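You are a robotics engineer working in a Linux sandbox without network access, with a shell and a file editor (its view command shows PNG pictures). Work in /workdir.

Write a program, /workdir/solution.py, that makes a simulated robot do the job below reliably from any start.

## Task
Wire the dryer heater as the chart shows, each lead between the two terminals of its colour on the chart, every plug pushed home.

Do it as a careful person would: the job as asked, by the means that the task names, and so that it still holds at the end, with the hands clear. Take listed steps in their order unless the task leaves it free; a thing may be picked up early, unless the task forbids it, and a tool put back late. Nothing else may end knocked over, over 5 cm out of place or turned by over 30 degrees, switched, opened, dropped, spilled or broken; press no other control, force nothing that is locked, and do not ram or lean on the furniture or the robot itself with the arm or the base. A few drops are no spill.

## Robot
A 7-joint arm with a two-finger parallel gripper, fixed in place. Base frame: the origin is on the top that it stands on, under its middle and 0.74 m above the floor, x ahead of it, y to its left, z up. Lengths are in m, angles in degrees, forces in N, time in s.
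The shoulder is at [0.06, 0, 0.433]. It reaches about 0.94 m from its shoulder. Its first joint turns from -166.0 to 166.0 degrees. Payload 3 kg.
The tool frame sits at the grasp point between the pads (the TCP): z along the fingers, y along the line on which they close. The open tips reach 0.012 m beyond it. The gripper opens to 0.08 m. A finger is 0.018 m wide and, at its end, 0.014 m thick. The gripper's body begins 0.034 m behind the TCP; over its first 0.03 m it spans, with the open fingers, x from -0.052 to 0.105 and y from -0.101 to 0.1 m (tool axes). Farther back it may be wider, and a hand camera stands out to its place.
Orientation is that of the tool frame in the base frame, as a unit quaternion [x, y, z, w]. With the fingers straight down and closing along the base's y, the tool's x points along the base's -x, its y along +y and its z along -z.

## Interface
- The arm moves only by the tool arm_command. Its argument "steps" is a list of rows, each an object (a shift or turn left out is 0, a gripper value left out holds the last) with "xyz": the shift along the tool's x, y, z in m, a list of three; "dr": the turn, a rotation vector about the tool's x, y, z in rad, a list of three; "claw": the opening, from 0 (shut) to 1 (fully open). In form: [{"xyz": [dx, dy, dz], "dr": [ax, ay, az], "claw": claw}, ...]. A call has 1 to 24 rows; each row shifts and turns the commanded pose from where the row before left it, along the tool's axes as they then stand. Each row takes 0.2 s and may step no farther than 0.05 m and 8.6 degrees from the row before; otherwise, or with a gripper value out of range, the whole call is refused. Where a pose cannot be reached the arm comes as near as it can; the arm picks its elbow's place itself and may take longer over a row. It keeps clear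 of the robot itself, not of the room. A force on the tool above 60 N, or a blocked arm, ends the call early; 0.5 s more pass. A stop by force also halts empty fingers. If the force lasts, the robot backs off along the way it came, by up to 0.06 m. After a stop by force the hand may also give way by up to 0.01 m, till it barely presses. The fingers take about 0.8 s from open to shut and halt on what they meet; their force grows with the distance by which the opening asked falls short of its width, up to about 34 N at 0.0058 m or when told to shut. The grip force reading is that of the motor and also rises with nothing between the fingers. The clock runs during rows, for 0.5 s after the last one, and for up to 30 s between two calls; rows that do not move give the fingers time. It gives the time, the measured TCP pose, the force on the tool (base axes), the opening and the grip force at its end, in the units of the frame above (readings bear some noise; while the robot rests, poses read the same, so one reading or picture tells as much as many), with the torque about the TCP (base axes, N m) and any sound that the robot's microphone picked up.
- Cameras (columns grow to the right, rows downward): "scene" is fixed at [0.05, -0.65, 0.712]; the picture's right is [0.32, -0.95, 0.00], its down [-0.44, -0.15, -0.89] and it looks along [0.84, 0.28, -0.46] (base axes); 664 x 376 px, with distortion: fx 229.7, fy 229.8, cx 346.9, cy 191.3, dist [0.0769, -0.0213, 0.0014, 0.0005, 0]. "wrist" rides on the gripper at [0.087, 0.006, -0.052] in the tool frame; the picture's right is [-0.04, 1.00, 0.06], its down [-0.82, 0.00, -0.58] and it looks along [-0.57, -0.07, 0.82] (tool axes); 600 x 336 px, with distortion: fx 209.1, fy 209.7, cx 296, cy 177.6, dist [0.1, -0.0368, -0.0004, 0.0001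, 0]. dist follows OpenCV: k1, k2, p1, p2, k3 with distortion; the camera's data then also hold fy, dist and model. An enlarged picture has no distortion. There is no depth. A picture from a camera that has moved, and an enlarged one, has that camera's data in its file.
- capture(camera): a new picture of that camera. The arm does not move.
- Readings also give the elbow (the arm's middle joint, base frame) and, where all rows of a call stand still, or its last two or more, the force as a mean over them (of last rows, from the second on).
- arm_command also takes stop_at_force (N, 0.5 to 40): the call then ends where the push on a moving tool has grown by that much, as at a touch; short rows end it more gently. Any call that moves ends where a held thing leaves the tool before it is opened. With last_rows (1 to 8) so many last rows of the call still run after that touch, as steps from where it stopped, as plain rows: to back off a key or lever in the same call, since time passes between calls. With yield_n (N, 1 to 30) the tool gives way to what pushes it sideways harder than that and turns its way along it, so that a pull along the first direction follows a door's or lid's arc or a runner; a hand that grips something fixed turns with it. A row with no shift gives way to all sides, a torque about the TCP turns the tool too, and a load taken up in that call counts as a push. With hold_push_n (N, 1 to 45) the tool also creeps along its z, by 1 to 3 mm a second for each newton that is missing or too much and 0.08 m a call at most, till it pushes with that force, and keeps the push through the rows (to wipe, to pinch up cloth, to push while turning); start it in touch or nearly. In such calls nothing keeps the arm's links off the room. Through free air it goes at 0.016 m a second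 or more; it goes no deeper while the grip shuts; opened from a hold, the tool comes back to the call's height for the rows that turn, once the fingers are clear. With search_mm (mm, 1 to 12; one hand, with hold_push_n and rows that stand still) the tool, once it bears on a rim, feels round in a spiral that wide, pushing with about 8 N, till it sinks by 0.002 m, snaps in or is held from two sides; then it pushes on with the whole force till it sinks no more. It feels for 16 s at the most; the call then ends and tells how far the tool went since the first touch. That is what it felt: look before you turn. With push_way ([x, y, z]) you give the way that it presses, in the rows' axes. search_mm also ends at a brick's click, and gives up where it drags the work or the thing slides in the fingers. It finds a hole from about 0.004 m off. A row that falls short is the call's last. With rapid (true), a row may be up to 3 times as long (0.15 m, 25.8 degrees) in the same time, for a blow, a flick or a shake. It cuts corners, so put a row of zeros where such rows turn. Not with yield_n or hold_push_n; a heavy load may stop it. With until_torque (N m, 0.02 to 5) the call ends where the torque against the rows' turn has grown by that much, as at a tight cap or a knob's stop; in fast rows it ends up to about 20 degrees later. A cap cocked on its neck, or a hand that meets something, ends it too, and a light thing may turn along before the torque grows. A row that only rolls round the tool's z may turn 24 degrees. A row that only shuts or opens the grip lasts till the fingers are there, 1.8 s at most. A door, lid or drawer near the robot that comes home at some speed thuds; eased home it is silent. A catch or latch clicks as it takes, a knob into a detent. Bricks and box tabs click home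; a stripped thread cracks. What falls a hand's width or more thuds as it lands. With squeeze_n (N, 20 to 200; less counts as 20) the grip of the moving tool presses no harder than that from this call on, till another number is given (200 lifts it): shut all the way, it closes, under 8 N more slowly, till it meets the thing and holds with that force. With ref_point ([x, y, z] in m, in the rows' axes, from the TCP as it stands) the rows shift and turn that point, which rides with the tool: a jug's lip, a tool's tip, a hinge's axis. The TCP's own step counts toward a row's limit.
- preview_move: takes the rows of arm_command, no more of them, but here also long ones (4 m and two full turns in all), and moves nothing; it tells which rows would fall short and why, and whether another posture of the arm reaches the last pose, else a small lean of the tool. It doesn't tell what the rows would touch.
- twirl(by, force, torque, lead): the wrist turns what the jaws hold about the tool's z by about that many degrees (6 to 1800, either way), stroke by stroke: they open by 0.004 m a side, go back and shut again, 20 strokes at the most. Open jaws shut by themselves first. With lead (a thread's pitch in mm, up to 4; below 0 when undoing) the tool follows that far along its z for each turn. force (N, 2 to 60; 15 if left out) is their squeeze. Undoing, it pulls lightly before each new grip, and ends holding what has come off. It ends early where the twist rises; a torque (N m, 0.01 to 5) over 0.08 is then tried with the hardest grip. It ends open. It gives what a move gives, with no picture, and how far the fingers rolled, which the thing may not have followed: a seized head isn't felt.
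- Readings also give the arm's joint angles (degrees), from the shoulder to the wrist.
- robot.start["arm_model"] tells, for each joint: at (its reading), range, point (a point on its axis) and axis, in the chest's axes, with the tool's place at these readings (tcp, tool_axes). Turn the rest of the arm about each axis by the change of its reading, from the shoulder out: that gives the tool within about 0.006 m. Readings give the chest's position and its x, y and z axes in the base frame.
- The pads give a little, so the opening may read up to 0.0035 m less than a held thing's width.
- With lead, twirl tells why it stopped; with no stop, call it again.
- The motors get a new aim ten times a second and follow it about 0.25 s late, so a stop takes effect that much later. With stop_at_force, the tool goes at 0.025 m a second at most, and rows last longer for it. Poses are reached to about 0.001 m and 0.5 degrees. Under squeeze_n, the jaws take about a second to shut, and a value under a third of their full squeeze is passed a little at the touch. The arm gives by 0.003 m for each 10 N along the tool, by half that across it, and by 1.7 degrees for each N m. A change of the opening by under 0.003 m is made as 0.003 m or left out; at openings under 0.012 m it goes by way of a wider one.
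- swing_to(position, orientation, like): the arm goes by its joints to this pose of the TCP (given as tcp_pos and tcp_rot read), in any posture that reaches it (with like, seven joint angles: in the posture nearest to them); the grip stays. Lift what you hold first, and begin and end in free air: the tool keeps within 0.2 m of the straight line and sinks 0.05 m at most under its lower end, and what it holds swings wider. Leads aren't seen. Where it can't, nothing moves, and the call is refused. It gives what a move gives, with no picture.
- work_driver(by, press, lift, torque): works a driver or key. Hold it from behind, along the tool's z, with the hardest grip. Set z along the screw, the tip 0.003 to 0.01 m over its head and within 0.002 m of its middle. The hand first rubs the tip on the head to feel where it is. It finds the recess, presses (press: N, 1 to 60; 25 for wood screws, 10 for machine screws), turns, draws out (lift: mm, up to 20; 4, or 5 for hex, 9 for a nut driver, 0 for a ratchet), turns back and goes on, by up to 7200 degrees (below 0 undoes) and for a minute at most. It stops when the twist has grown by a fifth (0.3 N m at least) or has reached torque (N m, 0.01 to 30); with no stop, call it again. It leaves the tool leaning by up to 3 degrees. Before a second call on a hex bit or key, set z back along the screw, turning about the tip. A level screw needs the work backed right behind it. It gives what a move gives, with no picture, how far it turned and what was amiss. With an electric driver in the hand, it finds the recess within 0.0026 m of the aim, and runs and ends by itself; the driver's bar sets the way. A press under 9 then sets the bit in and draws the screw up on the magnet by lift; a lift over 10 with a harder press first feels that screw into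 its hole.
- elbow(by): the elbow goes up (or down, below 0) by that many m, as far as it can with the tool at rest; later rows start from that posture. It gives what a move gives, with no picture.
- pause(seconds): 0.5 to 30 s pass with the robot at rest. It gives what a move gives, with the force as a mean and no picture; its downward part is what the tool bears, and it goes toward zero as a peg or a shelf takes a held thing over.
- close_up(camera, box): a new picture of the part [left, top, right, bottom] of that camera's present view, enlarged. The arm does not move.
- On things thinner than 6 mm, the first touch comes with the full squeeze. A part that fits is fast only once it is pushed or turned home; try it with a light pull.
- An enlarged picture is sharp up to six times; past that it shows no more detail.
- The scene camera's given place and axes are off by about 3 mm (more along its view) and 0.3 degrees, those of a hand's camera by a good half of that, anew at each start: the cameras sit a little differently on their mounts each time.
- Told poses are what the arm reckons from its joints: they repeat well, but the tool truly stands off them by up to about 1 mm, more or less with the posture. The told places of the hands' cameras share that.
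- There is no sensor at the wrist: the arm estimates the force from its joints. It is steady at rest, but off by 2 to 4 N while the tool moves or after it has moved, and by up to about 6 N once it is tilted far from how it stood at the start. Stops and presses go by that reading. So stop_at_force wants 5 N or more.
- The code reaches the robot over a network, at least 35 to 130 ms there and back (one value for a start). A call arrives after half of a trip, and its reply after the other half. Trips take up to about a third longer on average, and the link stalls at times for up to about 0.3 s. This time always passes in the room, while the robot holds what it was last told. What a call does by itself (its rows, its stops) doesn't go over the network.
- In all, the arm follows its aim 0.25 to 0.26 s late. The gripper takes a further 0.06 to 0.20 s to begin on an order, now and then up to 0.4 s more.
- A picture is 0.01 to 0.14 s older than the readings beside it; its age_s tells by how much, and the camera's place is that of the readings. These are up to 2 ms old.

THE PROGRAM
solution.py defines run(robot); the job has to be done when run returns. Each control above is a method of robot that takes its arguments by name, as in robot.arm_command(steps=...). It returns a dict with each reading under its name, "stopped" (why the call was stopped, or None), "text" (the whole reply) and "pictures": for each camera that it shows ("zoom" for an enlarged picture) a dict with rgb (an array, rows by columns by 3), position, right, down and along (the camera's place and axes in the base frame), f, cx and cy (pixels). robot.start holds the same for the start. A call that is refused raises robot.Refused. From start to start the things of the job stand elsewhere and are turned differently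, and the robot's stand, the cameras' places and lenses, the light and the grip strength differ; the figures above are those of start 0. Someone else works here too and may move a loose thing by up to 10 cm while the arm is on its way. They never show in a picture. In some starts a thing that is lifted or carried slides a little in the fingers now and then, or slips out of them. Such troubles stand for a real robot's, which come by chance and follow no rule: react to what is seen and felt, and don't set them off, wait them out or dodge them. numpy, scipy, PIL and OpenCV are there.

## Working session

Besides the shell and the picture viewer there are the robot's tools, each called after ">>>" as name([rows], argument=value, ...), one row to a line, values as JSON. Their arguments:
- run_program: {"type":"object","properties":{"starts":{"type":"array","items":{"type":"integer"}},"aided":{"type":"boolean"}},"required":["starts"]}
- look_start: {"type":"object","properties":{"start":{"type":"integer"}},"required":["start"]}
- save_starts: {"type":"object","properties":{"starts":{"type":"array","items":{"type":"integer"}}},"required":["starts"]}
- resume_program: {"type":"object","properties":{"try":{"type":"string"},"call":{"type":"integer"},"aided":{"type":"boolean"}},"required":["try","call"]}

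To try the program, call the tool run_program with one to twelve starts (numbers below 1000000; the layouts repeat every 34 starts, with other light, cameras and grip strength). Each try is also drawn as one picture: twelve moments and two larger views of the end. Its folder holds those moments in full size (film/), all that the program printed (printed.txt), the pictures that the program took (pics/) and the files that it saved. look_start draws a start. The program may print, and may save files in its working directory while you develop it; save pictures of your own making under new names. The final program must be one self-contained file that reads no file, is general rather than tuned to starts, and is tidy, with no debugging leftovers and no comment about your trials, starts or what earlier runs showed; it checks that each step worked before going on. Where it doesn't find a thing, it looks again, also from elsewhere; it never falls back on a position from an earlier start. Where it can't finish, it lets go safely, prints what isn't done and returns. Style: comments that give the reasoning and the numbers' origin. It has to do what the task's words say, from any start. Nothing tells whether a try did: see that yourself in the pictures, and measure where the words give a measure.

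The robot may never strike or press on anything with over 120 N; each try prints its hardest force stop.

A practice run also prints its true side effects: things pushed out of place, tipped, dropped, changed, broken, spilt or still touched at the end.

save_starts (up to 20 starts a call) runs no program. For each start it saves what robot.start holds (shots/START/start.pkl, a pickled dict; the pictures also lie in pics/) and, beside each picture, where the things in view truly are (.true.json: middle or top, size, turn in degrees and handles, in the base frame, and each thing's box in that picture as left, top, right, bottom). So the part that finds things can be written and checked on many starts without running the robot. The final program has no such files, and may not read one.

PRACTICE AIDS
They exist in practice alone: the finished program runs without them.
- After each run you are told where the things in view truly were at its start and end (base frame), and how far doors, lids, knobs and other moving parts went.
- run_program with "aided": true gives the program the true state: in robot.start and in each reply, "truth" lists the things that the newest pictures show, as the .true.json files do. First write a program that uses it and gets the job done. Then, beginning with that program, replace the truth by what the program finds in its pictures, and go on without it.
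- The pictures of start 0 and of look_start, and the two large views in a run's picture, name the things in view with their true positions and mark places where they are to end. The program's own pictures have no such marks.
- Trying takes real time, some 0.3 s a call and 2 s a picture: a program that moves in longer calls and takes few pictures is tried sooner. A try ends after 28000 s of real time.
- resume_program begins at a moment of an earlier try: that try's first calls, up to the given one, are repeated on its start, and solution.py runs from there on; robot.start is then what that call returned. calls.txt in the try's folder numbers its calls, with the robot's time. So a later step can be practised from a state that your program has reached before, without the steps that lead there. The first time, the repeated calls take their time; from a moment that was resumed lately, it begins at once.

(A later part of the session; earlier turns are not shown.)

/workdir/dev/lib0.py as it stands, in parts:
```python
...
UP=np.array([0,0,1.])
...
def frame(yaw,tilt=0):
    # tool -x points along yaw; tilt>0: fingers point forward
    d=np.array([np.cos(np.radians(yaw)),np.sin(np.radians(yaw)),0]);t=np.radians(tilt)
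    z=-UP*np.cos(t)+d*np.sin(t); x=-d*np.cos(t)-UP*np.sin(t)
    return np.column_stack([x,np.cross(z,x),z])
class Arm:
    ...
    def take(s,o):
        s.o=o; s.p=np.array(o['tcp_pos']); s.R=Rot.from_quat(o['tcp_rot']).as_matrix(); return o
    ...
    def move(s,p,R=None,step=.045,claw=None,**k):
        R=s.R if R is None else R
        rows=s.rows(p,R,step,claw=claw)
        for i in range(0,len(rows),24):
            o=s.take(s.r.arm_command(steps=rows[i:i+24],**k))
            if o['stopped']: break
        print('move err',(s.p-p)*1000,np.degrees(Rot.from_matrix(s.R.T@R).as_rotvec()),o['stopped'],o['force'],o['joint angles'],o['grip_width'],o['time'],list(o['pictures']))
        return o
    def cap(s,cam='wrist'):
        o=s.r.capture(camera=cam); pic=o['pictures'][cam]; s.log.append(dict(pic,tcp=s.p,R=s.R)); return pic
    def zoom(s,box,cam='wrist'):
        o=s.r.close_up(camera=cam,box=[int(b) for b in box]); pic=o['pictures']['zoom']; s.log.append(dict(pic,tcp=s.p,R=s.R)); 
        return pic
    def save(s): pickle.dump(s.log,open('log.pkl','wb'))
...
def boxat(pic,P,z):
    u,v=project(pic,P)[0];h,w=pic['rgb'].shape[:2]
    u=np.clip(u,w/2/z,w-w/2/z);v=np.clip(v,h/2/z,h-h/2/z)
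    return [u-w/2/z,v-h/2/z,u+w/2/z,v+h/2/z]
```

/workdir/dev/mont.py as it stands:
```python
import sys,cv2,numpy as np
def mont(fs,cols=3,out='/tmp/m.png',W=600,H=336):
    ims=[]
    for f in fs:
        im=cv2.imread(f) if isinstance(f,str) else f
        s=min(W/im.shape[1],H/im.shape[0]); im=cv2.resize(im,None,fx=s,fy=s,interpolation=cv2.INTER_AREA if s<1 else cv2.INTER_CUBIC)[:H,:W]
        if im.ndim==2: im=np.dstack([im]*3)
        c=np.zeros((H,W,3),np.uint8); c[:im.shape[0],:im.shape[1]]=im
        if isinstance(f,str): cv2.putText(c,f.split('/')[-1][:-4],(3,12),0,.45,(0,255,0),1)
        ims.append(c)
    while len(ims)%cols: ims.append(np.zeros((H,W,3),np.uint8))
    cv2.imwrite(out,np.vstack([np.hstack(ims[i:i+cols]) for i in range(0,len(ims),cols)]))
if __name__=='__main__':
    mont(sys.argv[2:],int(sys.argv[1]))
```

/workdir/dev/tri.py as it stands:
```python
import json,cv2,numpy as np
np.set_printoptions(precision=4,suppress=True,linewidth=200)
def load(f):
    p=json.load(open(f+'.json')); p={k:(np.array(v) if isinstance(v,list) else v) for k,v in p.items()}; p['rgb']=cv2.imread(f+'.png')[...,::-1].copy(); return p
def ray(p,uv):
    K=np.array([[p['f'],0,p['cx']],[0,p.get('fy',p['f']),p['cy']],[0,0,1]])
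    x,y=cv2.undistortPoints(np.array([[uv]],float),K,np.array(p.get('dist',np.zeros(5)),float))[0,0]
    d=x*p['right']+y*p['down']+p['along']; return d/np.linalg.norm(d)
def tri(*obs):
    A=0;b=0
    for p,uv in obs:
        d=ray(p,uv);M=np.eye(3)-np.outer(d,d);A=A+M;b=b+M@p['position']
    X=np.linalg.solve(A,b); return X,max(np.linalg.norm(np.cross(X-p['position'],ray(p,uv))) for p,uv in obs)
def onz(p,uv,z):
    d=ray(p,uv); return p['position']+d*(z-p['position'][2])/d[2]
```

View /tmp/m.png

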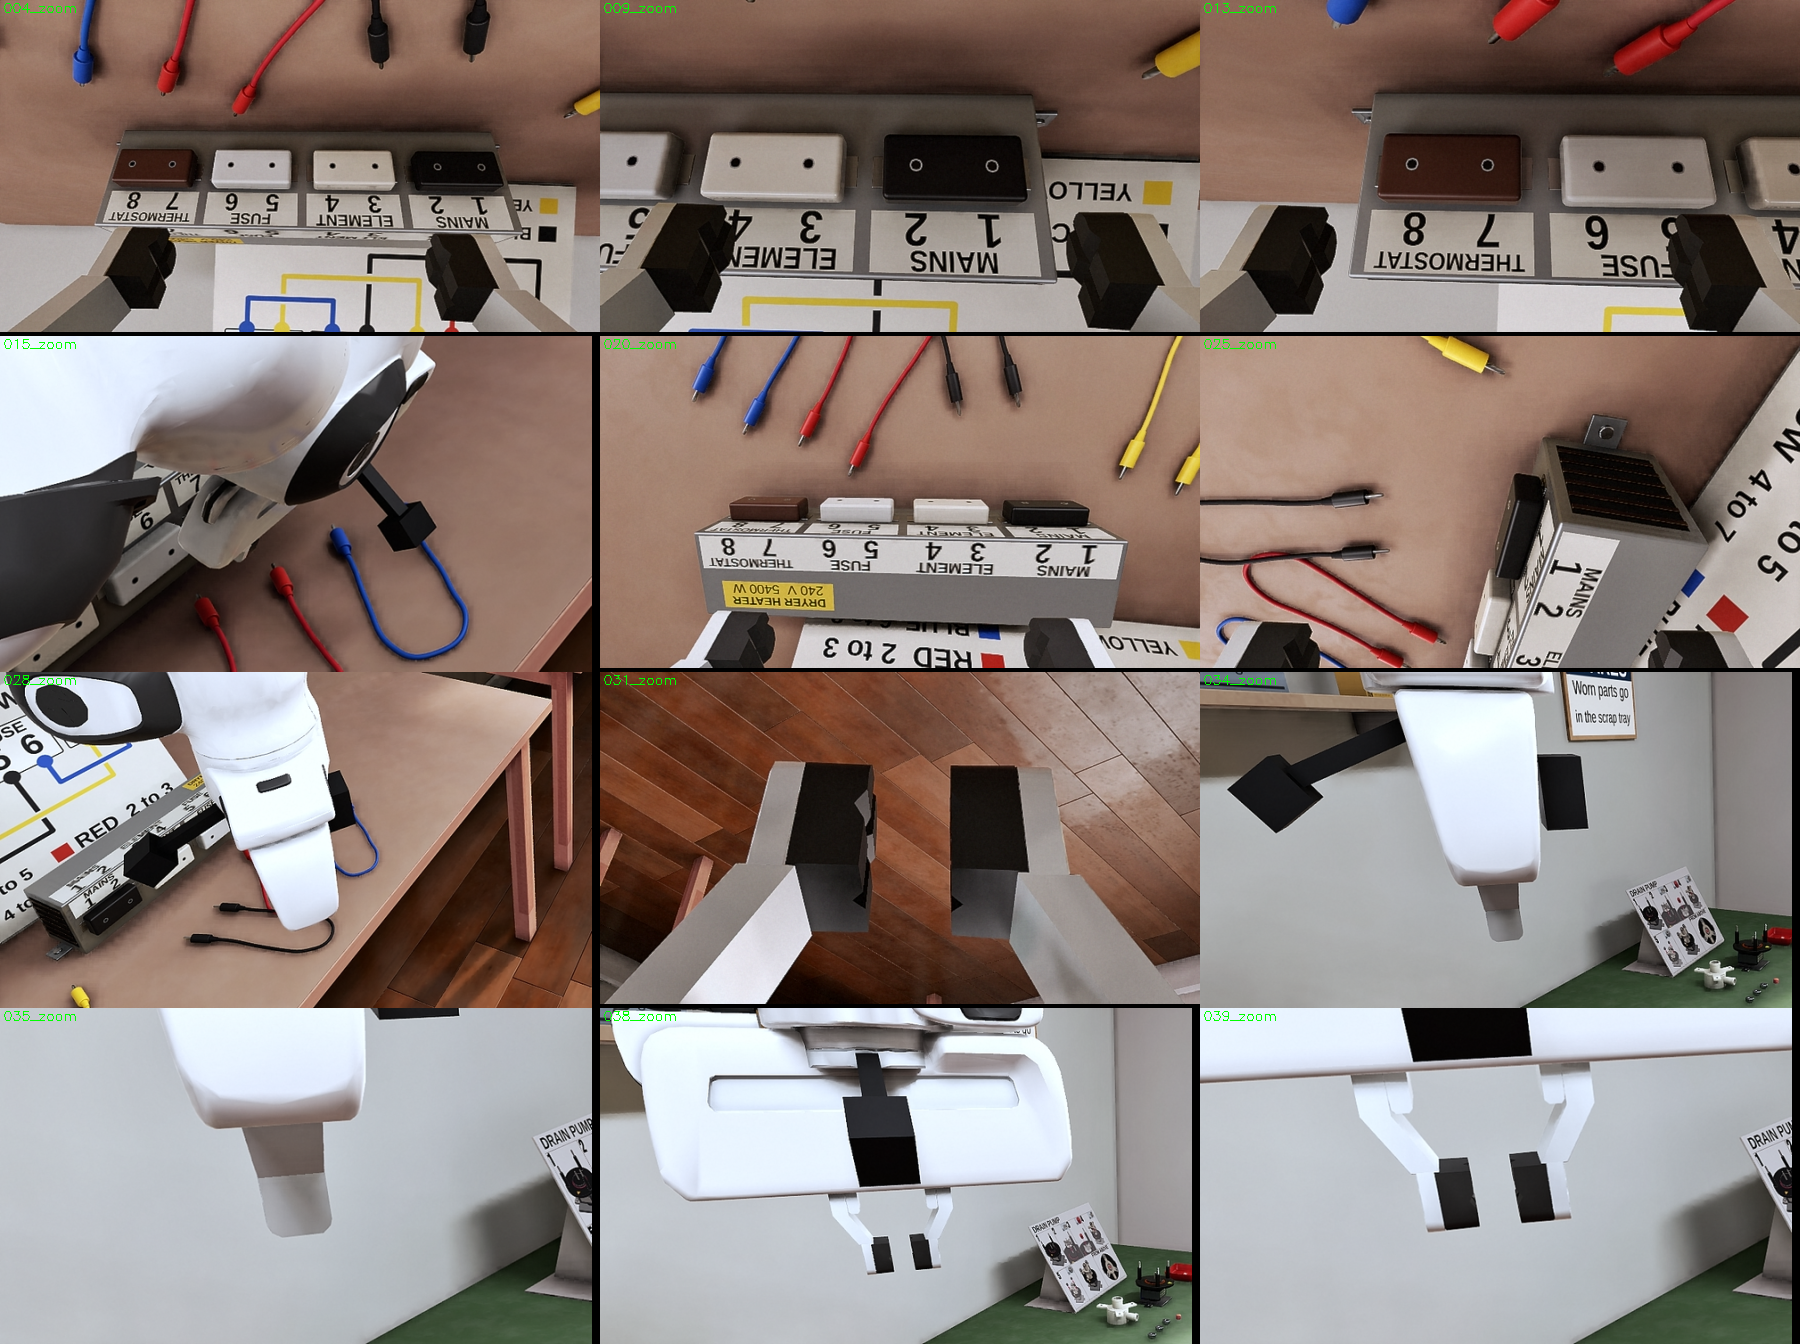

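```bash
cd /workdir; cat > /tmp/a.py <<'E'
import sys,pickle;sys.path.insert(0,'/workdir/dev')
from tri import *
D='runs/006_start0/pics/'
a,b,c,e,f,g=[load(D+n+'_zoom') for n in ['004','009','013','020','025','034']]
h1=tri((a,(481,167)),(b,(392,165.5)));h8=tri((a,(132,163.5)),(c,(212,163.5)))
print(h1,h8)
O=(h1[0]+h8[0])/2;O[2]=0;s=h8[0]-h1[0];s[2]=0;s/=np.linalg.norm(s);d=np.cross([0,0,1],s);M=np.array([s,d,[0,0,1]])
print(O,s)
def P(n,r): print(n,M@(r[0]-O)*1000,round(r[1]*1000,2))
P(1,h1);P(8,h8)
P(2,tri((a,(440,166.5)),(b,(316,164.5))))
P(3,tri((a,(375,165.5)),(b,(209,163))))
P(4,tri((a,(335,165)),(b,(136,162))))
P(5,tri((a,(272,164.5)),(c,(478,168))))
P(6,tri((a,(231,164.5)),(c,(399,166.5)),(b,(32,160.5))))
P(7,tri((a,(172,164)),(c,(287,164.5))))
P('topfront1',tri((b,(456,282)),(e,(523,540-336)),(f,(361,528-336))))
P('topfront8',tri((c,(149,279)),(e,(95,533-336))))
P('topback1',tri((e,(514,626-336)),(f,(508,538-336))))
P('botfront1',tri((b,(433,95)),(a,(492,132)),(f,(342,435-336))))
P('botfront8',tri((c,(175,93)),(a,(125,131))))
def onface(p,uv,y=0):
    r=ray(p,uv);t=((O+d*y-p['position'])@d)/(r@d);return M@(p['position']+t*r-O)*1000
for uv in [(283,137),(421,137),(428,197),(284,196),(105,134),(244,135),(245,195),(100,194)]: print(uv,onface(b,uv))
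for uv in [(182,134),(321,135),(321,194),(176,193),(361,136),(509,137),(516,199),(364,198)]: print(uv,onface(c,uv))
L=pickle.load(open('runs/006_start0/log.pkl','rb'))
q=L[-5];print(q['f'],g['f'])
for uv in [(250,884-672),(338,884-672),(388,829-672),(380,756-672),(78,832-672),(28,790-672),(122,796-672),(305,941-672),(200,695-672)]:
    r=ray(g,uv);n=q['R'][:,1];t=(q['tcp']-g['position'])@n/(r@n);print(uv,q['R'].T@(g['position']+t*r-q['tcp'])*1000)
# rectified front
def rect(p,y=0):
    u,v=np.meshgrid(np.arange(-180,180,.25),np.arange(120,-10,-.25));X=O+(u[...,None]*s+v[...,None]*np.array([0,0,1]))/1000+d*y-p['position']
    z=X@p['along'];return cv2.remap(p['rgb'],(X@p['right']/z*p['f']+p['cx']).astype('f'),(X@p['down']/z*p['f']+p['cy']).astype('f'),1)
cv2.imwrite('/tmp/m.png',np.vstack([rect(a)])[...,::-1])
E
python3 /tmp/a.py
```

```text
(array([0.3903, 0.0978, 0.0437]), np.float64(0.0001172369980348376)) (array([0.67  , 0.0834, 0.0447]), np.float64(0.0002713285499316279))
[0.5301 0.0906 0.    ] [ 0.9987 -0.0513  0.    ]
1 [-140.0126   -0.       43.7417] 0.12
8 [140.0126  -0.      44.7082] 0.27
2 [-106.6086   -4.4644   45.2594] 0.51
3 [-58.3253  -0.1337  43.823 ] 0.11
4 [-26.3204  -3.5525  44.9807] 0.17
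5 [24.0116 -0.0854 44.4348] 0.53
6 [54.8989 33.163  34.8971] 11.01
7 [106.6172   0.7514  44.4069] 0.26
topfront1 [-165.9522   21.5957   90.2562] 2.33
topfront8 [166.9945  21.0435  91.7539] 1.1
topback1 [-171.0842   93.2381   90.0303] 0.33
botfront1 [-168.2713   19.9299    2.0903] 1.45
botfront8 [168.8563  21.0016   2.3565] 0.19
(283, 137) [-91.4096   0.      31.3464]
(421, 137) [-153.9783    0.       30.4716]
(428, 197) [-154.097     0.       56.8476]
(284, 196) [-92.6169   0.      57.6731]
(105, 134) [-7.5892  0.     31.0647]
(244, 135) [-73.3222   0.      30.6458]
(245, 195) [-75.613   0.     57.593]
(100, 194) [-11.1378   0.      58.4568]
(182, 134) [155.4875  -0.      31.5581]
(321, 135) [91.6388  0.     31.1448]
(321, 194) [91.799   0.     57.2229]
(176, 193) [154.5673   0.      58.0698]
(361, 136) [73.6619  0.     31.3606]
(509, 137) [ 8.5605  0.     30.9039]
(516, 199) [10.7581  0.     57.6152]
(364, 198) [73.6413  0.     58.5081]
708.1 708.1
(250, 212) [ 36.4675  -0.     -30.6005]
(338, 212) [ -3.3466   0.     -28.0643]
(388, 157) [-31.1462   0.     -52.8254]
(380, 84) [-32.0342   0.     -85.3868]
(78, 160) [ 99.5279   0.     -56.6162]
(28, 118) [112.3757  -0.     -73.6593]
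(122, 124) [ 78.9721   0.     -70.5465]
(305, 269) [17.157  0.    -1.205]
(200, 23) [  39.111     0.     -109.3701]
```

```bash
cd /workdir; cat dev/lib0.py > solution.py; cat >> solution.py <<'E'
def run(robot):
    a=Arm(robot)
    O=np.array([.5301,.0906,.0443]); s=np.array([.9987,-.0513,0]); d=np.cross(UP,s); yaw=np.degrees(np.arctan2(d[1],d[0]))
    S=np.array([-140,-107.5,-57.5,-25,25,57.5,107.5,140])/1000
    def tr(c='black'):
        for t in a.o['truth']:
            if t['name']==c+' plug': print('   T',t['centre'],t['yaw'],t['tilt'],t['foot_top_z'])
    def show(o): print({k:v for k,v in o.items() if k not in('truth','text','pictures','chest position','chest axes','elbow','joint angles','tcp_rot')})
    P=np.array([.427,-.003,.0055]); R=frame(106,5)
    a.move(P+UP*.12+R[:,0]*-.04,frame(106,-30))
    for i in range(3): a.take(robot.pause(seconds=.5)); print(a.p,a.o['tcp_rot'])
    q=a.cap(); a.zoom(boxat(q,P,5))
    a.move(P+UP*.03,R,claw=.3)
    a.take(robot.pause(seconds=.5))
    show(a.move(P+UP*.0,R,step=.003,stop_at_force=6))
    show(a.move(a.p+UP*.001,R))
    show(a.take(robot.arm_command(steps=[{'claw':0}])))
    q=a.cap(); a.zoom(boxat(q,a.p,3)); tr()
    a.move(a.p+UP*.06,R,step=.02)
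    q=a.cap(); a.zoom(boxat(q,a.p,3)); tr()
    dz=a.p[2]-.06-.0055
    R=frame(yaw,5); H=O+s*S[0]+UP*dz
    a.move(H-d*.05,R,step=.02);a.take(robot.pause(seconds=.5))
    q=a.cap(); a.zoom(boxat(q,a.p,3)); tr()
    a.move(H-d*.03,R,step=.02);a.take(robot.pause(seconds=.5))
    q=a.cap(); a.zoom(boxat(q,a.p,3)); tr()
    p=a.cap('scene'); a.zoom(boxat(p,a.p,6),'scene')
    for i in range(14):
        o=a.take(robot.arm_command(steps=[{'xyz':(R.T@d*.0015).tolist()},{},{}])); print((a.p-H)@d,o['force'],o['moment'],o['stopped'],o.get('sound'),[k for k in o if k not in robot.start])
        if np.linalg.norm(o['force'])>30: break
    q=a.cap(); a.zoom(boxat(q,a.p,3)); tr()
    a.save()
E
```

```text
(no output)
```

>>> run_program(starts=[0], aided=true)

```text
start 0: the program ran to its end; ended at 35 s after 42 calls; force stops 0; side effects: dh black lead a is still touched; picture: runs/007_start0/film.png
truly, at the start (base frame, m): yellow lead middle [0.259, -0.015, 0.002]; yellow plug middle [0.264, 0.086, 0.005], turned -19.0 degrees; yellow plug middle [0.317, 0.068, 0.005], turned -19.0 degrees; black lead middle [0.474, -0.097, 0.004]; black plug middle [0.427, -0.003, 0.005], turned 16.0 degrees; black plug middle [0.48, 0.0, 0.006], turned 13.0 degrees; red lead middle [0.543, -0.042, 0.002]; red plug middle [0.573, 0.055, 0.005], turned -30.0 degrees; red plug middle [0.619, 0.024, 0.005], turned -33.0 degrees; blue lead middle [0.637, -0.085, 0.002]; blue plug middle [0.673, 0.01, 0.005], turned -36.0 degrees; blue plug middle [0.718, -0.023, 0.005], turned -36.0 degrees
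truly, at the end (base frame, m): yellow lead middle [0.259, -0.015, 0.002]; yellow plug middle [0.264, 0.086, 0.005], turned -19.0 degrees; yellow plug middle [0.317, 0.068, 0.005], turned -19.0 degrees; black lead middle [0.4, -0.035, 0.015]; black plug middle [0.39, 0.079, 0.045], turned -3.0 degrees; black plug middle [0.49, 0.02, 0.005], turned -36.0 degrees; red lead middle [0.543, -0.042, 0.002]; red plug middle [0.573, 0.055, 0.005], turned -30.0 degrees; blue lead middle [0.637, -0.085, 0.002]; wiring chart middle [0.435, 0.327, 0.135], turned -7.0 degrees
] 0.0096 14.7 []
   T [0.427, -0.004, 0.065] 16.0 90 [0.059, 0.071]
   T [0.483, 0.001, 0.006] 12.0 88 [-0.003, 0.014]
move err [0.583 0.153 0.3  ] [0.062  0.2702 0.179 ] None [0.0, -0.5, 1.8] [2.9, 35.2, -7.4, 155.3, -43.8, -13.9, -47.4] 0.0096 16.2 []
   T [0.389, 0.048, 0.045] -3.0 91 [0.038, 0.051]
   T [0.486, 0.015, 0.005] -24.0 90 [-0.001, 0.012]
move err [0.357 0.479 0.5  ] [-0.1116 -0.053   0.1075] None [0.5, -2.0, 1.6] [7.2, 35.2, -7.4, 155.2, -41.2, -14.0, -45.6] 0.0096 18.1 []
   T [0.39, 0.068, 0.045] -3.0 90 [0.038, 0.051]
   T [0.488, 0.017, 0.005] -32.0 90 [-0.001, 0.012]
-0.028426260000000005 [0.0, -1.7, 1.3] [0.21, -0.12, 0.04] None None ['mean force', "joints allow a turn about the tool's z of"]
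-0.026992170000000006 [-0.3, -1.3, 1.3] [0.15, -0.16, 0.0] None None ['mean force', "joints allow a turn about the tool's z of"]
-0.025624770000000012 [-0.5, -1.1, 1.2] [0.14, -0.23, 0.03] None None ['mean force', "joints allow a turn about the tool's z of"]
-0.024016590000000004 [0.0, -1.0, 0.4] [0.16, -0.15, 0.05] None None ['mean force', "joints allow a turn about the tool's z of"]
-0.022503150000000003 [-0.1, -1.1, 1.3] [0.2, -0.07, 0.06] None None ['mean force', "joints allow a turn about the tool's z of"]
-0.020705490000000007 [0.0, -0.7, 0.1] [0.2, -0.02, 0.02] None None ['mean force', "joints allow a turn about the tool's z of"]
-0.019727310000000005 [0.3, -0.6, -0.2] [0.21, 0.01, 0.03] None None ['mean force', "joints allow a turn about the tool's z of"]
-0.01850322000000001 [0.2, -3.0, -0.6] [0.16, 0.02, -0.01] None None ['mean force', "joints allow a turn about the tool's z of"]
-0.01840335000000001 [-0.7, -6.7, 0.5] [0.13, 0.02, 0.01] None None ['mean force', "joints allow a turn about the tool's z of"]
-0.01840335000000001 [-2.1, -10.5, 1.1] [0.13, 0.04, 0.03] None None ['mean force', "joints allow a turn about the tool's z of"]
-0.018408480000000012 [-0.7, -16.0, 1.3] [0.09, 0.03, 0.0] None None ['mean force', "joints allow a turn about the tool's z of"]
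-0.018408480000000012 [-2.1, -19.5, 1.9] [0.06, 0.04, 0.02] None None ['mean force', "joints allow a turn about the tool's z of"]
-0.018408480000000012 [-1.3, -22.1, 1.9] [0.04, 0.05, 0.01] None None ['mean force', "joints allow a turn about the tool's z of"]
-0.01841361000000001 [-2.0, -28.2, 2.7] [0.01, 0.06, 0.0] None None ['mean force', "joints allow a turn about the tool's z of"]
   T [0.39, 0.079, 0.045] -3.0 90 [0.039, 0.051]
   T [0.49, 0.02, 0.005] -36.0 90 [-0.001, 0.012]
```

```bash
cd /workdir/runs/007_start0/; head -12 printed.txt | cut -c1-400; cd pics; python3 /workdir/dev/mont.py 3 $(ls *zoom.png | sed -n '1,5p;7p'); ls *zoom.png
```

```text
move err [-1.1165 -0.0042  0.1138] [ 0.3334 -0.1692  0.0884] None [0.6, 1.2, 2.4] [62.3, 24.8, -48.0, 155.5, -56.1, 14.5, -33.8] 0.0799 3.4 []
[0.4155 0.035  0.1289] [0.771, -0.582, 0.205, 0.158]
[0.4155 0.035  0.1289] [0.771, -0.582, 0.205, 0.158]
[0.4155 0.035  0.1289] [0.771, -0.582, 0.205, 0.158]
move err [0.9 0.8 1. ] [-0.0952 -0.1859  0.1956] None [-0.3, -0.5, 1.4] [-16.5, 38.5, 2.2, 145.9, -54.8, -3.4, -66.2] 0.0241 8.1 []
move err [0.  0.2 6.2] [-0.1248 -0.0246  0.0362] stopped in row 11: the force on the tool changed by as much as was asked; the commanded pose now lies on the row's line, as far along as the tool got [0.9, 0.0, 2.6] [-11.2, 43.5, -2.7, 143.1, -54.9, -7.5, -64.6] 0.0241 11.8 []
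{'stopped': "stopped in row 11: the force on the tool changed by as much as was asked; the commanded pose now lies on the row's line, as far along as the tool got", 'time': 11.8, 'tcp_pos': [0.427, -0.0028, 0.0117], 'force': [0.9, 0.0, 2.6], 'moment': [0.07, 0.19, 0.14], 'grip_width': 0.0241, 'finger_force': 0.1, "joints allow a turn about the tool's z of": [300.0, -160.0], 'stopped in row 11': "t
move err [ 0.  -0.2  0. ] [-0.1937 -0.116   0.0392] None [1.3, 0.0, 1.2] [-11.3, 43.3, -2.5, 143.2, -54.9, -7.5, -64.7] 0.0241 12.5 []
{'stopped': None, 'time': 12.5, 'tcp_pos': [0.427, -0.003, 0.0127], 'force': [1.3, 0.0, 1.2], 'moment': [0.07, 0.17, 0.12], 'grip_width': 0.0241, 'finger_force': 0.1, "joints allow a turn about the tool's z of": [300.0, -160.0]}
{'stopped': None, 'time': 13.5, 'tcp_pos': [0.4271, -0.003, 0.0127], 'force': [1.4, -0.3, 0.7], 'mean force': [1.33, -0.19, 0.82], 'moment': [0.13, 0.16, 0.06], 'grip_width': 0.0096, 'finger_force': 34.3, "joints allow a turn about the tool's z of": [300.0, -160.0]}
   T [0.428, -0.004, 0.005] 16.0 90 [-0.001, 0.011]
   T [0.48, 0.0, 0.006] 13.0 87 [-0.001, 0.013]
007_zoom.png
015_zoom.png
018_zoom.png
023_zoom.png
027_zoom.png
029_zoom.png
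047_zoom.png
```

View /tmp/m.png

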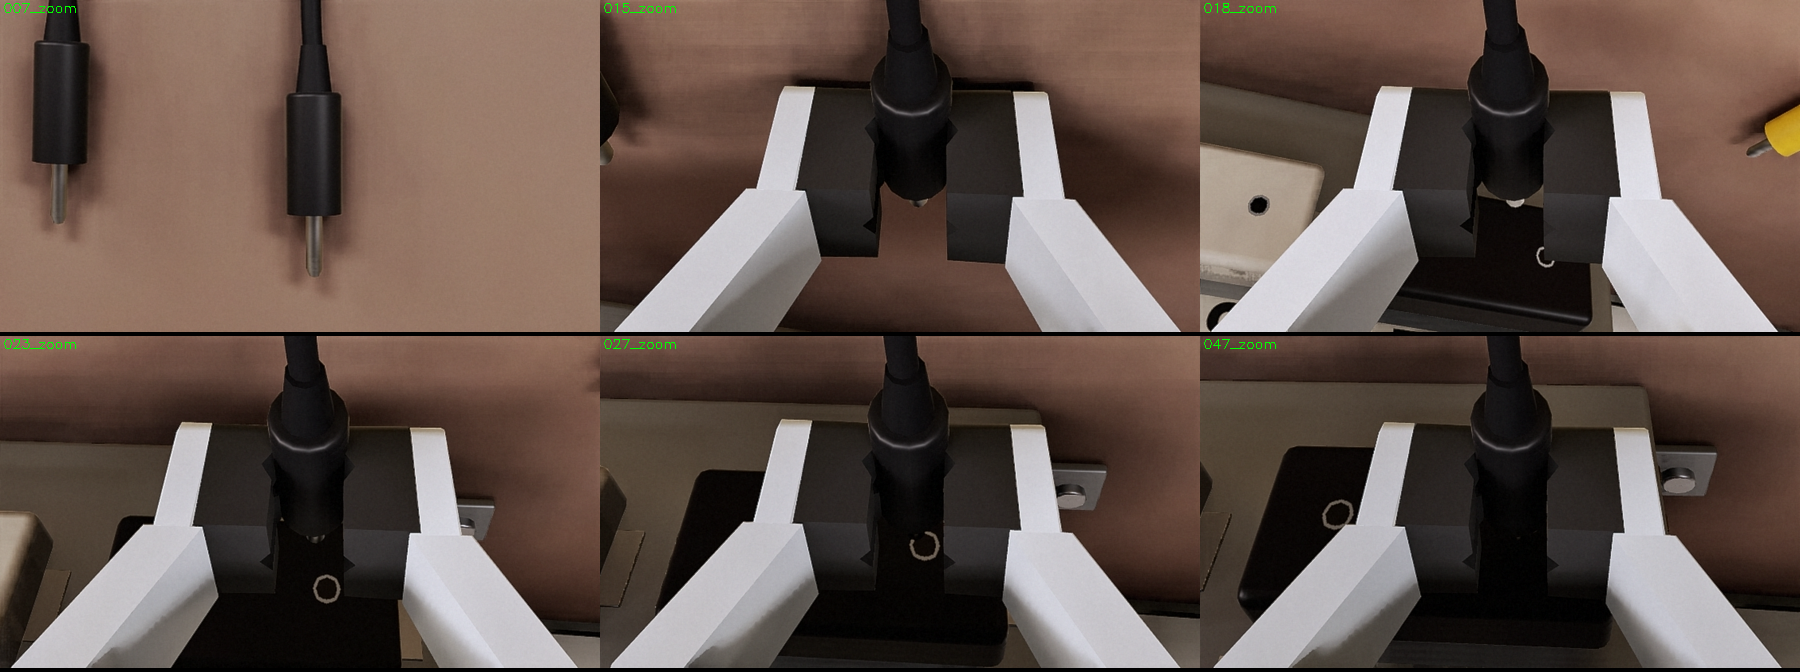

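```bash
cd /workdir; cat dev/lib0.py > solution.py; cat >> solution.py <<'E'
def run(robot):
    a=Arm(robot)
    O=np.array([.5301,.0906,.0443]); s=np.array([.9987,-.0513,0]); d=np.cross(UP,s); yaw=np.degrees(np.arctan2(d[1],d[0]))
    S=np.array([-140,-107.5,-57.5,-25,25,57.5,107.5,140])/1000
    def tr(c='black'):
        for t in a.o['truth']:
            if t['name']==c+' plug': print('   T',t['centre'],t['yaw'],t['tilt'],t['foot_top_z'])
    H=O+s*S[0];R=a.R
    def step(v):
        o=a.take(robot.arm_command(steps=[{'xyz':(R.T@d*v).tolist()},{},{}])); print(np.round([(a.p-H)@d*1000,(a.p-H)@s*1000,a.p[2]*1000],1),o['mean force'],o['moment'],o['stopped'],[(k,o[k]) for k in o if k not in robot.start and k!='mean force' and 'allow' not in k]); return o
    for i in range(12):
        o=step(.0015)
        if np.linalg.norm(o['force'])>46: break
    q=a.cap(); a.zoom(boxat(q,a.p,3)); tr()
    for i in range(12):
        o=step(-.003)
        if o['mean force'][1]>3: break
    a.take(robot.arm_command(steps=[{'claw':0.2}]))
    a.move(a.p+UP*.03-d*.02,R)
    a.move(H+UP*.1-d*.0,frame(yaw,-35),claw=1)
    q=a.cap(); a.zoom(boxat(q,H,5)); tr()
    a.save()
E
```

```text
(no output)
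```

>>> resume_program(try="runs/007_start0", call=40, aided=true)

```text
start 0: the program ran to its end; ended at 66 s after 31 calls; force stops 0; side effects: none; picture: runs/008_start0/film.png
truly, at the start (base frame, m): yellow lead middle [0.259, -0.015, 0.002]; yellow plug middle [0.264, 0.086, 0.005], turned -19.0 degrees; yellow plug middle [0.317, 0.068, 0.005], turned -19.0 degrees; black lead middle [0.474, -0.097, 0.004]; black plug middle [0.427, -0.003, 0.005], turned 16.0 degrees; black plug middle [0.48, 0.0, 0.006], turned 13.0 degrees; red lead middle [0.543, -0.042, 0.002]; red plug middle [0.573, 0.055, 0.005], turned -30.0 degrees; red plug middle [0.619, 0.024, 0.005], turned -33.0 degrees; blue lead middle [0.637, -0.085, 0.002]; blue plug middle [0.673, 0.01, 0.005], turned -36.0 degrees; blue plug middle [0.718, -0.023, 0.005], turned -36.0 degrees
truly, at the end (base frame, m): yellow lead middle [0.259, -0.015, 0.002]; yellow plug middle [0.264, 0.086, 0.005], turned -19.0 degrees; yellow plug middle [0.317, 0.068, 0.005], turned -19.0 degrees; black lead middle [0.401, -0.046, 0.002]; black plug middle [0.391, 0.064, 0.005], turned -12.0 degrees; black plug middle [0.489, 0.021, 0.005], turned -37.0 degrees; red lead middle [0.543, -0.042, 0.002]; red plug middle [0.573, 0.055, 0.005], turned -30.0 degrees; red plug middle [0.619, 0.024, 0.005], turned -33.0 degrees; blue lead middle [0.637, -0.085, 0.002]; blue plug middle [0.673, 0.01, 0.005], turned -36.0 degrees; blue plug middle [0.718, -0.023, 0.005], turned -36.0 degrees; wiring chart middle [0.435, 0.327, 0.135], turned -7.0 degrees
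[-18.3  -0.2  52.4] [-2.72, -31.35, 3.18] [-0.01, 0.05, 0.03] None []
[-18.3  -0.3  52.5] [-2.13, -36.35, 3.43] [-0.06, 0.04, 0.0] None []
[-18.3  -0.3  52.5] [-3.24, -39.86, 4.18] [-0.07, 0.05, 0.02] None []
[-18.3  -0.3  52.5] [-2.65, -42.37, 4.1] [-0.08, 0.04, 0.0] None []
[-16.4  -0.2  51.4] [-2.12, -43.99, 2.26] [-0.07, 0.1, 0.06] None []
[-15.3  -0.3  51.1] [-2.86, -43.83, 1.31] [-0.1, 0.1, 0.06] None []
[-12.7  -0.1  50.6] [-1.06, -41.12, -0.27] [-0.06, 0.09, 0.06] None []
[-11.   -0.2  50.7] [-0.53, -40.98, -1.33] [-0.1, 0.09, 0.03] None []
[-10.8  -0.2  50.7] [-0.25, -41.81, -1.34] [-0.09, 0.09, 0.03] None []
[-8.5 -0.  50.4] [-1.29, -41.48, -0.89] [-0.08, 0.08, 0.07] None []
[-7.1 -0.2 50.2] [-1.07, -41.18, -1.36] [-0.1, 0.08, 0.07] None []
[-5.6 -0.4 49.3] [0.53, -40.64, -3.58] [-0.09, 0.13, 0.08] None []
   T [0.39, 0.08, 0.04] -6.0 101 [0.029, 0.051]
   T [0.49, 0.021, 0.005] -37.0 90 [-0.001, 0.011]
[-5.6 -0.4 49.3] [1.1, -32.49, -4.62] [-0.07, 0.14, 0.09] None []
[-5.6 -0.4 49.4] [0.82, -24.36, -4.83] [-0.01, 0.14, 0.1] None []
[-5.5 -0.1 50.4] [-0.51, -16.49, -3.14] [0.04, 0.09, 0.09] None []
[-5.5 -0.1 50.9] [-0.36, -9.95, -1.98] [0.1, 0.08, 0.07] None []
[-5.6 -0.2 51.7] [0.31, -0.75, 0.94] [0.15, 0.05, 0.05] None []
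[-8.8 -0.  51.7] [0.5, 0.24, 1.63] [0.06, 0.16, 0.07] None []
[-11.6   0.2  51.9] [0.2, -0.38, 1.02] [0.15, 0.13, 0.11] None []
[-15.    0.6  51.7] [0.62, 0.38, 0.91] [0.1, 0.19, 0.07] None []
[-17.9   0.5  51.7] [0.76, 0.15, 0.55] [0.12, 0.15, 0.09] None []
[-20.2  -0.1  51.7] [0.87, 0.35, 0.89] [0.04, 0.21, 0.09] None []
[-23.9   0.1  51.3] [0.75, 0.18, 0.86] [0.06, 0.21, 0.1] None []
[-26.5   0.3  51.5] [0.38, 0.01, 0.58] [0.1, 0.17, 0.13] None []
move err [-0.374 -0.926  0.1  ] [ 0.1551  0.1571 -0.3294] None [0.8, 0.4, 1.5] [-1.5, 27.7, -2.8, 158.3, -44.7, -7.8, -45.8] 0.0158 64.6 []
move err [0.218 0.618 0.1  ] [ 0.1165 -0.0768 -0.0823] None [0.2, -0.5, 2.2] [43.4, 16.6, -16.2, 150.4, -41.2, 40.4, -21.8] 0.0799 66.1 []
   T [0.391, 0.064, 0.005] -12.0 90 [0.0, 0.011]
   T [0.489, 0.021, 0.005] -37.0 90 [0.0, 0.011]
```

```bash
cd /workdir/runs/008_start0/pics; python3 /workdir/dev/mont.py 3 $(ls *zoom.png) ../../007_start0/pics/029_zoom.png; ls; ls ../film
```

```text
062_wrist.json
062_wrist.png
063_zoom.json
063_zoom.png
082_wrist.json
082_wrist.png
083_zoom.json
083_zoom.png
00_0s.png
01_5s.png
02_12s.png
03_17s.png
04_23s.png
05_28s.png
06_40s.png
07_46s.png
08_51s.png
09_57s.png
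10_63s.png
11_66s.png
```

View /tmp/m.png

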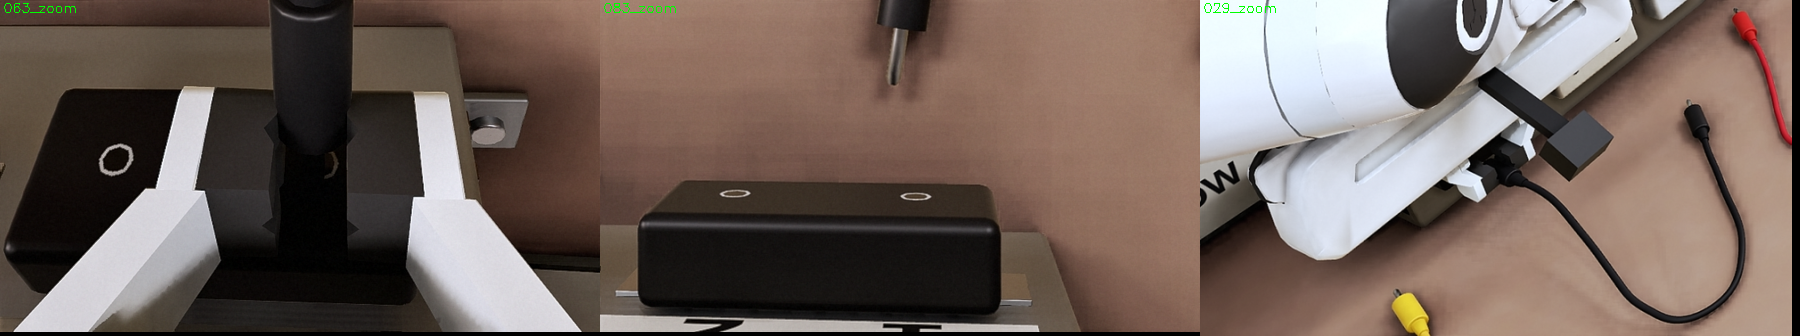

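```bash
cd /workdir; cat > /tmp/a.py <<'E'
import sys,pickle;sys.path.insert(0,'/workdir/dev')
from tri import *
from scipy.optimize import least_squares,minimize
from scipy.spatial.transform import Rotation as Rot
from scipy.ndimage import map_coordinates
UP=np.array([0,0,1.])
L=[p for r in ['006','007','008'] for p in pickle.load(open(f'runs/{r}_start0/log.pkl','rb')) if np.linalg.norm(p['position']-p['tcp'])<.12 and 'dist' not in p]
O=np.array([.5301,.0906,.0443]); s=np.array([.9987,-.0513,0]); d=np.cross(UP,s)
S=np.array([-140,-107.5,-57.5,-25,25,57.5,107.5,140])/1000
def proj(p,X):
    X=X-p['position'];z=X@p['along'];return np.stack([X@p['right']/z*p['f']+p['cx'],X@p['down']/z*p['f']+p['cy']],-1)
def samp(p,X):
    uv=proj(p,X);return map_coordinates(p['rgb'].mean(2),[uv[...,1],uv[...,0]],order=1,cval=np.nan)
obs=[];th=np.linspace(0,2*np.pi,24,endpoint=False);rr=np.arange(.2,3.6,.2)/1000
ims=[]
for i,p in enumerate(L):
  for k in range(8):
    H=O+s*S[k]
    g=np.arange(-5,5.1,.25)/1000;U,V=np.meshgrid(g,g)
    def pol(u,v): return samp(p,H+(np.asarray(u)[...,None,None]+rr[:,None]*np.cos(th))[...,None]*s+(np.asarray(v)[...,None,None]+rr[:,None]*np.sin(th))[...,None]*UP)
    if np.isnan(pol(0,0)).any(): continue
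    A=pol(U,V);sc=np.nan_to_num(np.percentile(A[...,10:13,:].max(-2),10,axis=-1)-A[...,:7,:].mean((-1,-2)))
    j=np.unravel_index(sc.argmax(),sc.shape)
    r=minimize(lambda x:pol(x[0]/1000,x[1]/1000).var(-1).mean(),[U[j]*1000,V[j]*1000],method='Nelder-Mead',options={'initial_simplex':np.array([U[j],V[j]])*1000+np.array([[0,0],[.2,0],[0,.2]])})
    A=pol(*r.x/1000);q=r.fun/A.var()
    if q<.25 and sc.max()>25:
        print(i,k,r.x,round(sc.max()),round(q,2),A.mean(1).round() if p['f']>600 else '')
        obs.append((i,k,proj(p,H+r.x[0]/1000*s+r.x[1]/1000*UP)))
def res(x):
    out=[]
    for i,k,uv in obs:
        p=dict(L[i]);R=p['R'];Q=Rot.from_rotvec(R@x[3:6]/1000).as_matrix()
        p['position']=p['position']+R@x[:3]/1000
        for n in('right','down','along'):p[n]=Q@p[n]
        X=O+(s*(S[k]*1000+x[6+3*k])+d*x[7+3*k]+UP*x[8+3*k])/1000
        out+=list((proj(p,X)-uv)/p['f']*np.linalg.norm(X-p['position'])*1000/.2)
    return np.r_[out,x[:3]/2,x[3:6]/3]
r=least_squares(res,np.zeros(30));C=np.sqrt(np.diag(np.linalg.inv(r.jac.T@r.jac)))
print(r.x[:6],C[:9]);print(r.x[6:].reshape(8,3));print((r.fun*.2).round(2))
E
python3 /tmp/a.py
```

```text
0 0 [-0.0674 -0.6203] 59 0.04 
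0 1 [ 1.0246 -0.5361] 56 0.04 
0 2 [-0.4842 -0.4416] 111 0.0 
0 3 [ 0.6259 -0.3219] 116 0.0 
0 4 [-0.796 -0.23 ] 127 0.0 
0 5 [ 0.346  -0.1909] 118 0.0 
0 6 [-1.0541 -0.074 ] 71 0.02 
0 7 [0.1198 0.0244] 69 0.04 
1 0 [ 0.2107 -0.6635] 109 0.02 
1 1 [ 1.2059 -0.5615] 110 0.02 
1 2 [-0.3375 -0.3882] 117 0.01 
1 3 [ 0.7039 -0.293 ] 114 0.01 
1 4 [-0.7492 -0.1432] 117 0.01 
2 4 [-0.5603  0.2491] 76 0.01 
2 5 [0.5421 0.3617] 80 0.01 
2 6 [-0.8148  0.5556] 101 0.02 
2 7 [0.3865 0.6642] 113 0.02 
8 2 [-2.4894  0.0655] 104 0.01 [  4.   4.   3.   3.   3.   3.   3.   2.  12.  47.  92. 107. 112. 141. 159. 159. 157.]
9 0 [-2.58    0.0125] 89 0.06 [  9.   9.   9.   9.   9.   9.   9.   8.   9.  40.  87. 100.  77.  27.   6.   6.   6.]
12 1 [-2.6395  0.389 ] 153 0.06 [  9.  10.  10.  10.  10.  10.  10.   9.  13.  71. 151. 165. 120.  36.  11.  12.  12.]
[ 5.2254  3.8403  6.0746  2.1596 -5.2803  2.0513] [0.5673 1.4169 0.9415 1.279  1.1805 1.9109 1.3552 0.7258 1.095 ]
[[-5.1349  3.0018 -8.6103]
 [-3.1806  1.9975 -8.5651]
 [-3.6549 -1.0189 -7.1469]
 [-2.4322 -1.1935 -7.0887]
 [-3.7807 -1.3278 -6.8315]
 [-2.6523 -1.7389 -6.5258]
 [-4.1603 -2.1524 -6.2474]
 [-3.1407 -2.455  -6.0504]]
[-0.41  0.45 -0.36 -0.05  0.    0.02 -0.04 -0.11 -0.02  0.   -0.04  0.1  -0.05  0.1  -0.05  0.08  1.35 -0.09  1.11 -0.38  0.17  0.18  0.04  0.1   0.01  0.19  0.01 -0.21  0.04 -0.1   0.05 -0.11  0.05
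 -0.09 -0.12 -0.19 -0.81 -0.32 -0.66  0.29  0.52  0.38  0.61  0.14 -0.35  0.14]
```

```bash
cd /workdir; cat > /tmp/a.py <<'E'
import sys,pickle;sys.path.insert(0,'/workdir/dev')
from tri import *
L=pickle.load(open('runs/007_start0/log.pkl','rb'))
def tool(p):
    q=dict(p);R=p['R'];q['position']=R.T@(p['position']-p['tcp'])
    for n in('right','down','along'):q[n]=R.T@p[n]
    return q
for i,p in enumerate(L): print(i,p['f'],p['cx'],p['cy'],tool(p)['position'],tool(p)['along'],p['tcp'])
q=tool(L[7])
def onx(p,uv,x):
    d=ray(p,uv); return (p['position']+d*(x-p['position'][0])/d[0])*1000
for uv in [(212,86),(410,91),(194,190),(408,197)]: print(uv,onx(q,uv,.009))
for uv,x in [((268,85),.0135),((348,88),.0135),((308,118),.0135),((316,206),-.0225),((326,253),-.05),((326,253),-.055)]: print(uv,onx(q,uv,x))
q=tool(L[9])
for uv,x in [((324,210),-.03),((324,210),-.035)]: print(uv,onx(q,uv,x))
print(tri((L[7],(326,253)),(L[9],(324,210))))
p=L[1]
for uv in [(313,45),(313,94),(314,215),(314,277),(287,150),(341,150),(305,240),(322,240),(302,30),(322,30),(297,92),(330,92)]: print(uv,onz(p,uv,.0055))
im=np.vstack([cv2.resize((255*(L[i]['rgb'][:,200:430]/255)**.5).astype('uint8'),None,fx=2.5,fy=2.5,interpolation=cv2.INTER_CUBIC).transpose(1,0,2) for i in (3,7,9)]).transpose(1,0,2)
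cv2.imwrite('/tmp/m.png',im[...,::-1])
E
python3 /tmp/a.py
```

```text
0 209.1 296.0 177.6 [ 0.087   0.0058 -0.0516] [-0.5729 -0.0674  0.8168] [0.4155 0.035  0.1289]
1 1042.3 265.7 210.8 [ 0.0869  0.0058 -0.0517] [-0.5729 -0.0674  0.8168] [0.4155 0.035  0.1289]
2 209.1 296.0 177.6 [ 0.0868  0.006  -0.0517] [-0.5721 -0.0662  0.8176] [ 0.4271 -0.003   0.0127]
3 641.6 299.9 -116.0 [ 0.0868  0.006  -0.0517] [-0.5722 -0.0663  0.8175] [ 0.4271 -0.003   0.0127]
4 209.1 296.0 177.6 [ 0.0872  0.0057 -0.0515] [-0.5735 -0.0668  0.8164] [ 0.4259 -0.0031  0.0728]
5 641.6 296.9 -116.0 [ 0.0872  0.0057 -0.0514] [-0.5736 -0.0667  0.8164] [ 0.4259 -0.0031  0.0728]
6 209.1 296.0 177.6 [ 0.087   0.0058 -0.0516] [-0.5736 -0.0671  0.8165] [0.3882 0.0479 0.0518]
7 641.6 296.9 -116.0 [ 0.087   0.0058 -0.0516] [-0.5736 -0.0671  0.8165] [0.3882 0.0479 0.0518]
8 209.1 296.0 177.6 [ 0.0873  0.0056 -0.0515] [-0.5733 -0.0665  0.8167] [0.389  0.0682 0.052 ]
9 641.9 297.0 -119.1 [ 0.0873  0.0056 -0.0515] [-0.5732 -0.0665  0.8167] [0.389  0.0682 0.052 ]
10 229.7 346.9 191.3 [ 0.6744  0.3016 -0.7215] [-0.2851 -0.8237  0.4902] [0.389  0.0682 0.052 ]
11 1395.3 1334.3 -388.0 [ 0.6744  0.3016 -0.7215] [-0.2851 -0.8237  0.4902] [0.389  0.0682 0.052 ]
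12 209.1 296.0 177.6 [ 0.0867  0.0057 -0.0515] [-0.5731 -0.0657  0.8168] [0.3892 0.0794 0.0522]
13 641.6 299.9 -116.0 [ 0.0867  0.0057 -0.0515] [-0.5731 -0.0657  0.8168] [0.3892 0.0794 0.0522]
(212, 86) [  9.     -13.0323   7.7524]
(410, 91) [ 9.     15.8264  7.5448]
(194, 190) [  9.     -12.75    -8.1182]
(408, 197) [ 9.     14.1735 -8.1865]
(268, 85) [13.5    -4.1635  4.6721]
(348, 88) [13.5     6.8693  4.428 ]
(308, 118) [13.5     1.5784 -0.4135]
(316, 206) [-22.5      1.5642   7.242 ]
(326, 253) [-50.       2.8147  12.3485]
(326, 253) [-55.       2.7041  14.6824]
(324, 210) [-30.       2.617   10.3124]
(324, 210) [-35.       2.4906  12.949 ]
(array([0.3882, 0.1032, 0.0425]), np.float64(5.4819414788705964e-05))
(313, 45) [ 0.4312 -0.0272  0.0055]
(313, 94) [ 0.4286 -0.0178  0.0055]
(314, 215) [0.4218 0.0058 0.0055]
(314, 277) [0.4183 0.018  0.0055]
(287, 150) [ 0.4306 -0.0055  0.0055]
(341, 150) [ 0.4201 -0.0084  0.0055]
(305, 240) [0.4222 0.0112 0.0055]
(322, 240) [0.4188 0.0102 0.0055]
(302, 30) [ 0.4341 -0.0295  0.0055]
(322, 30) [ 0.4303 -0.0305  0.0055]
(297, 92) [ 0.4318 -0.0173  0.0055]
(330, 92) [ 0.4254 -0.0191  0.0055]
```

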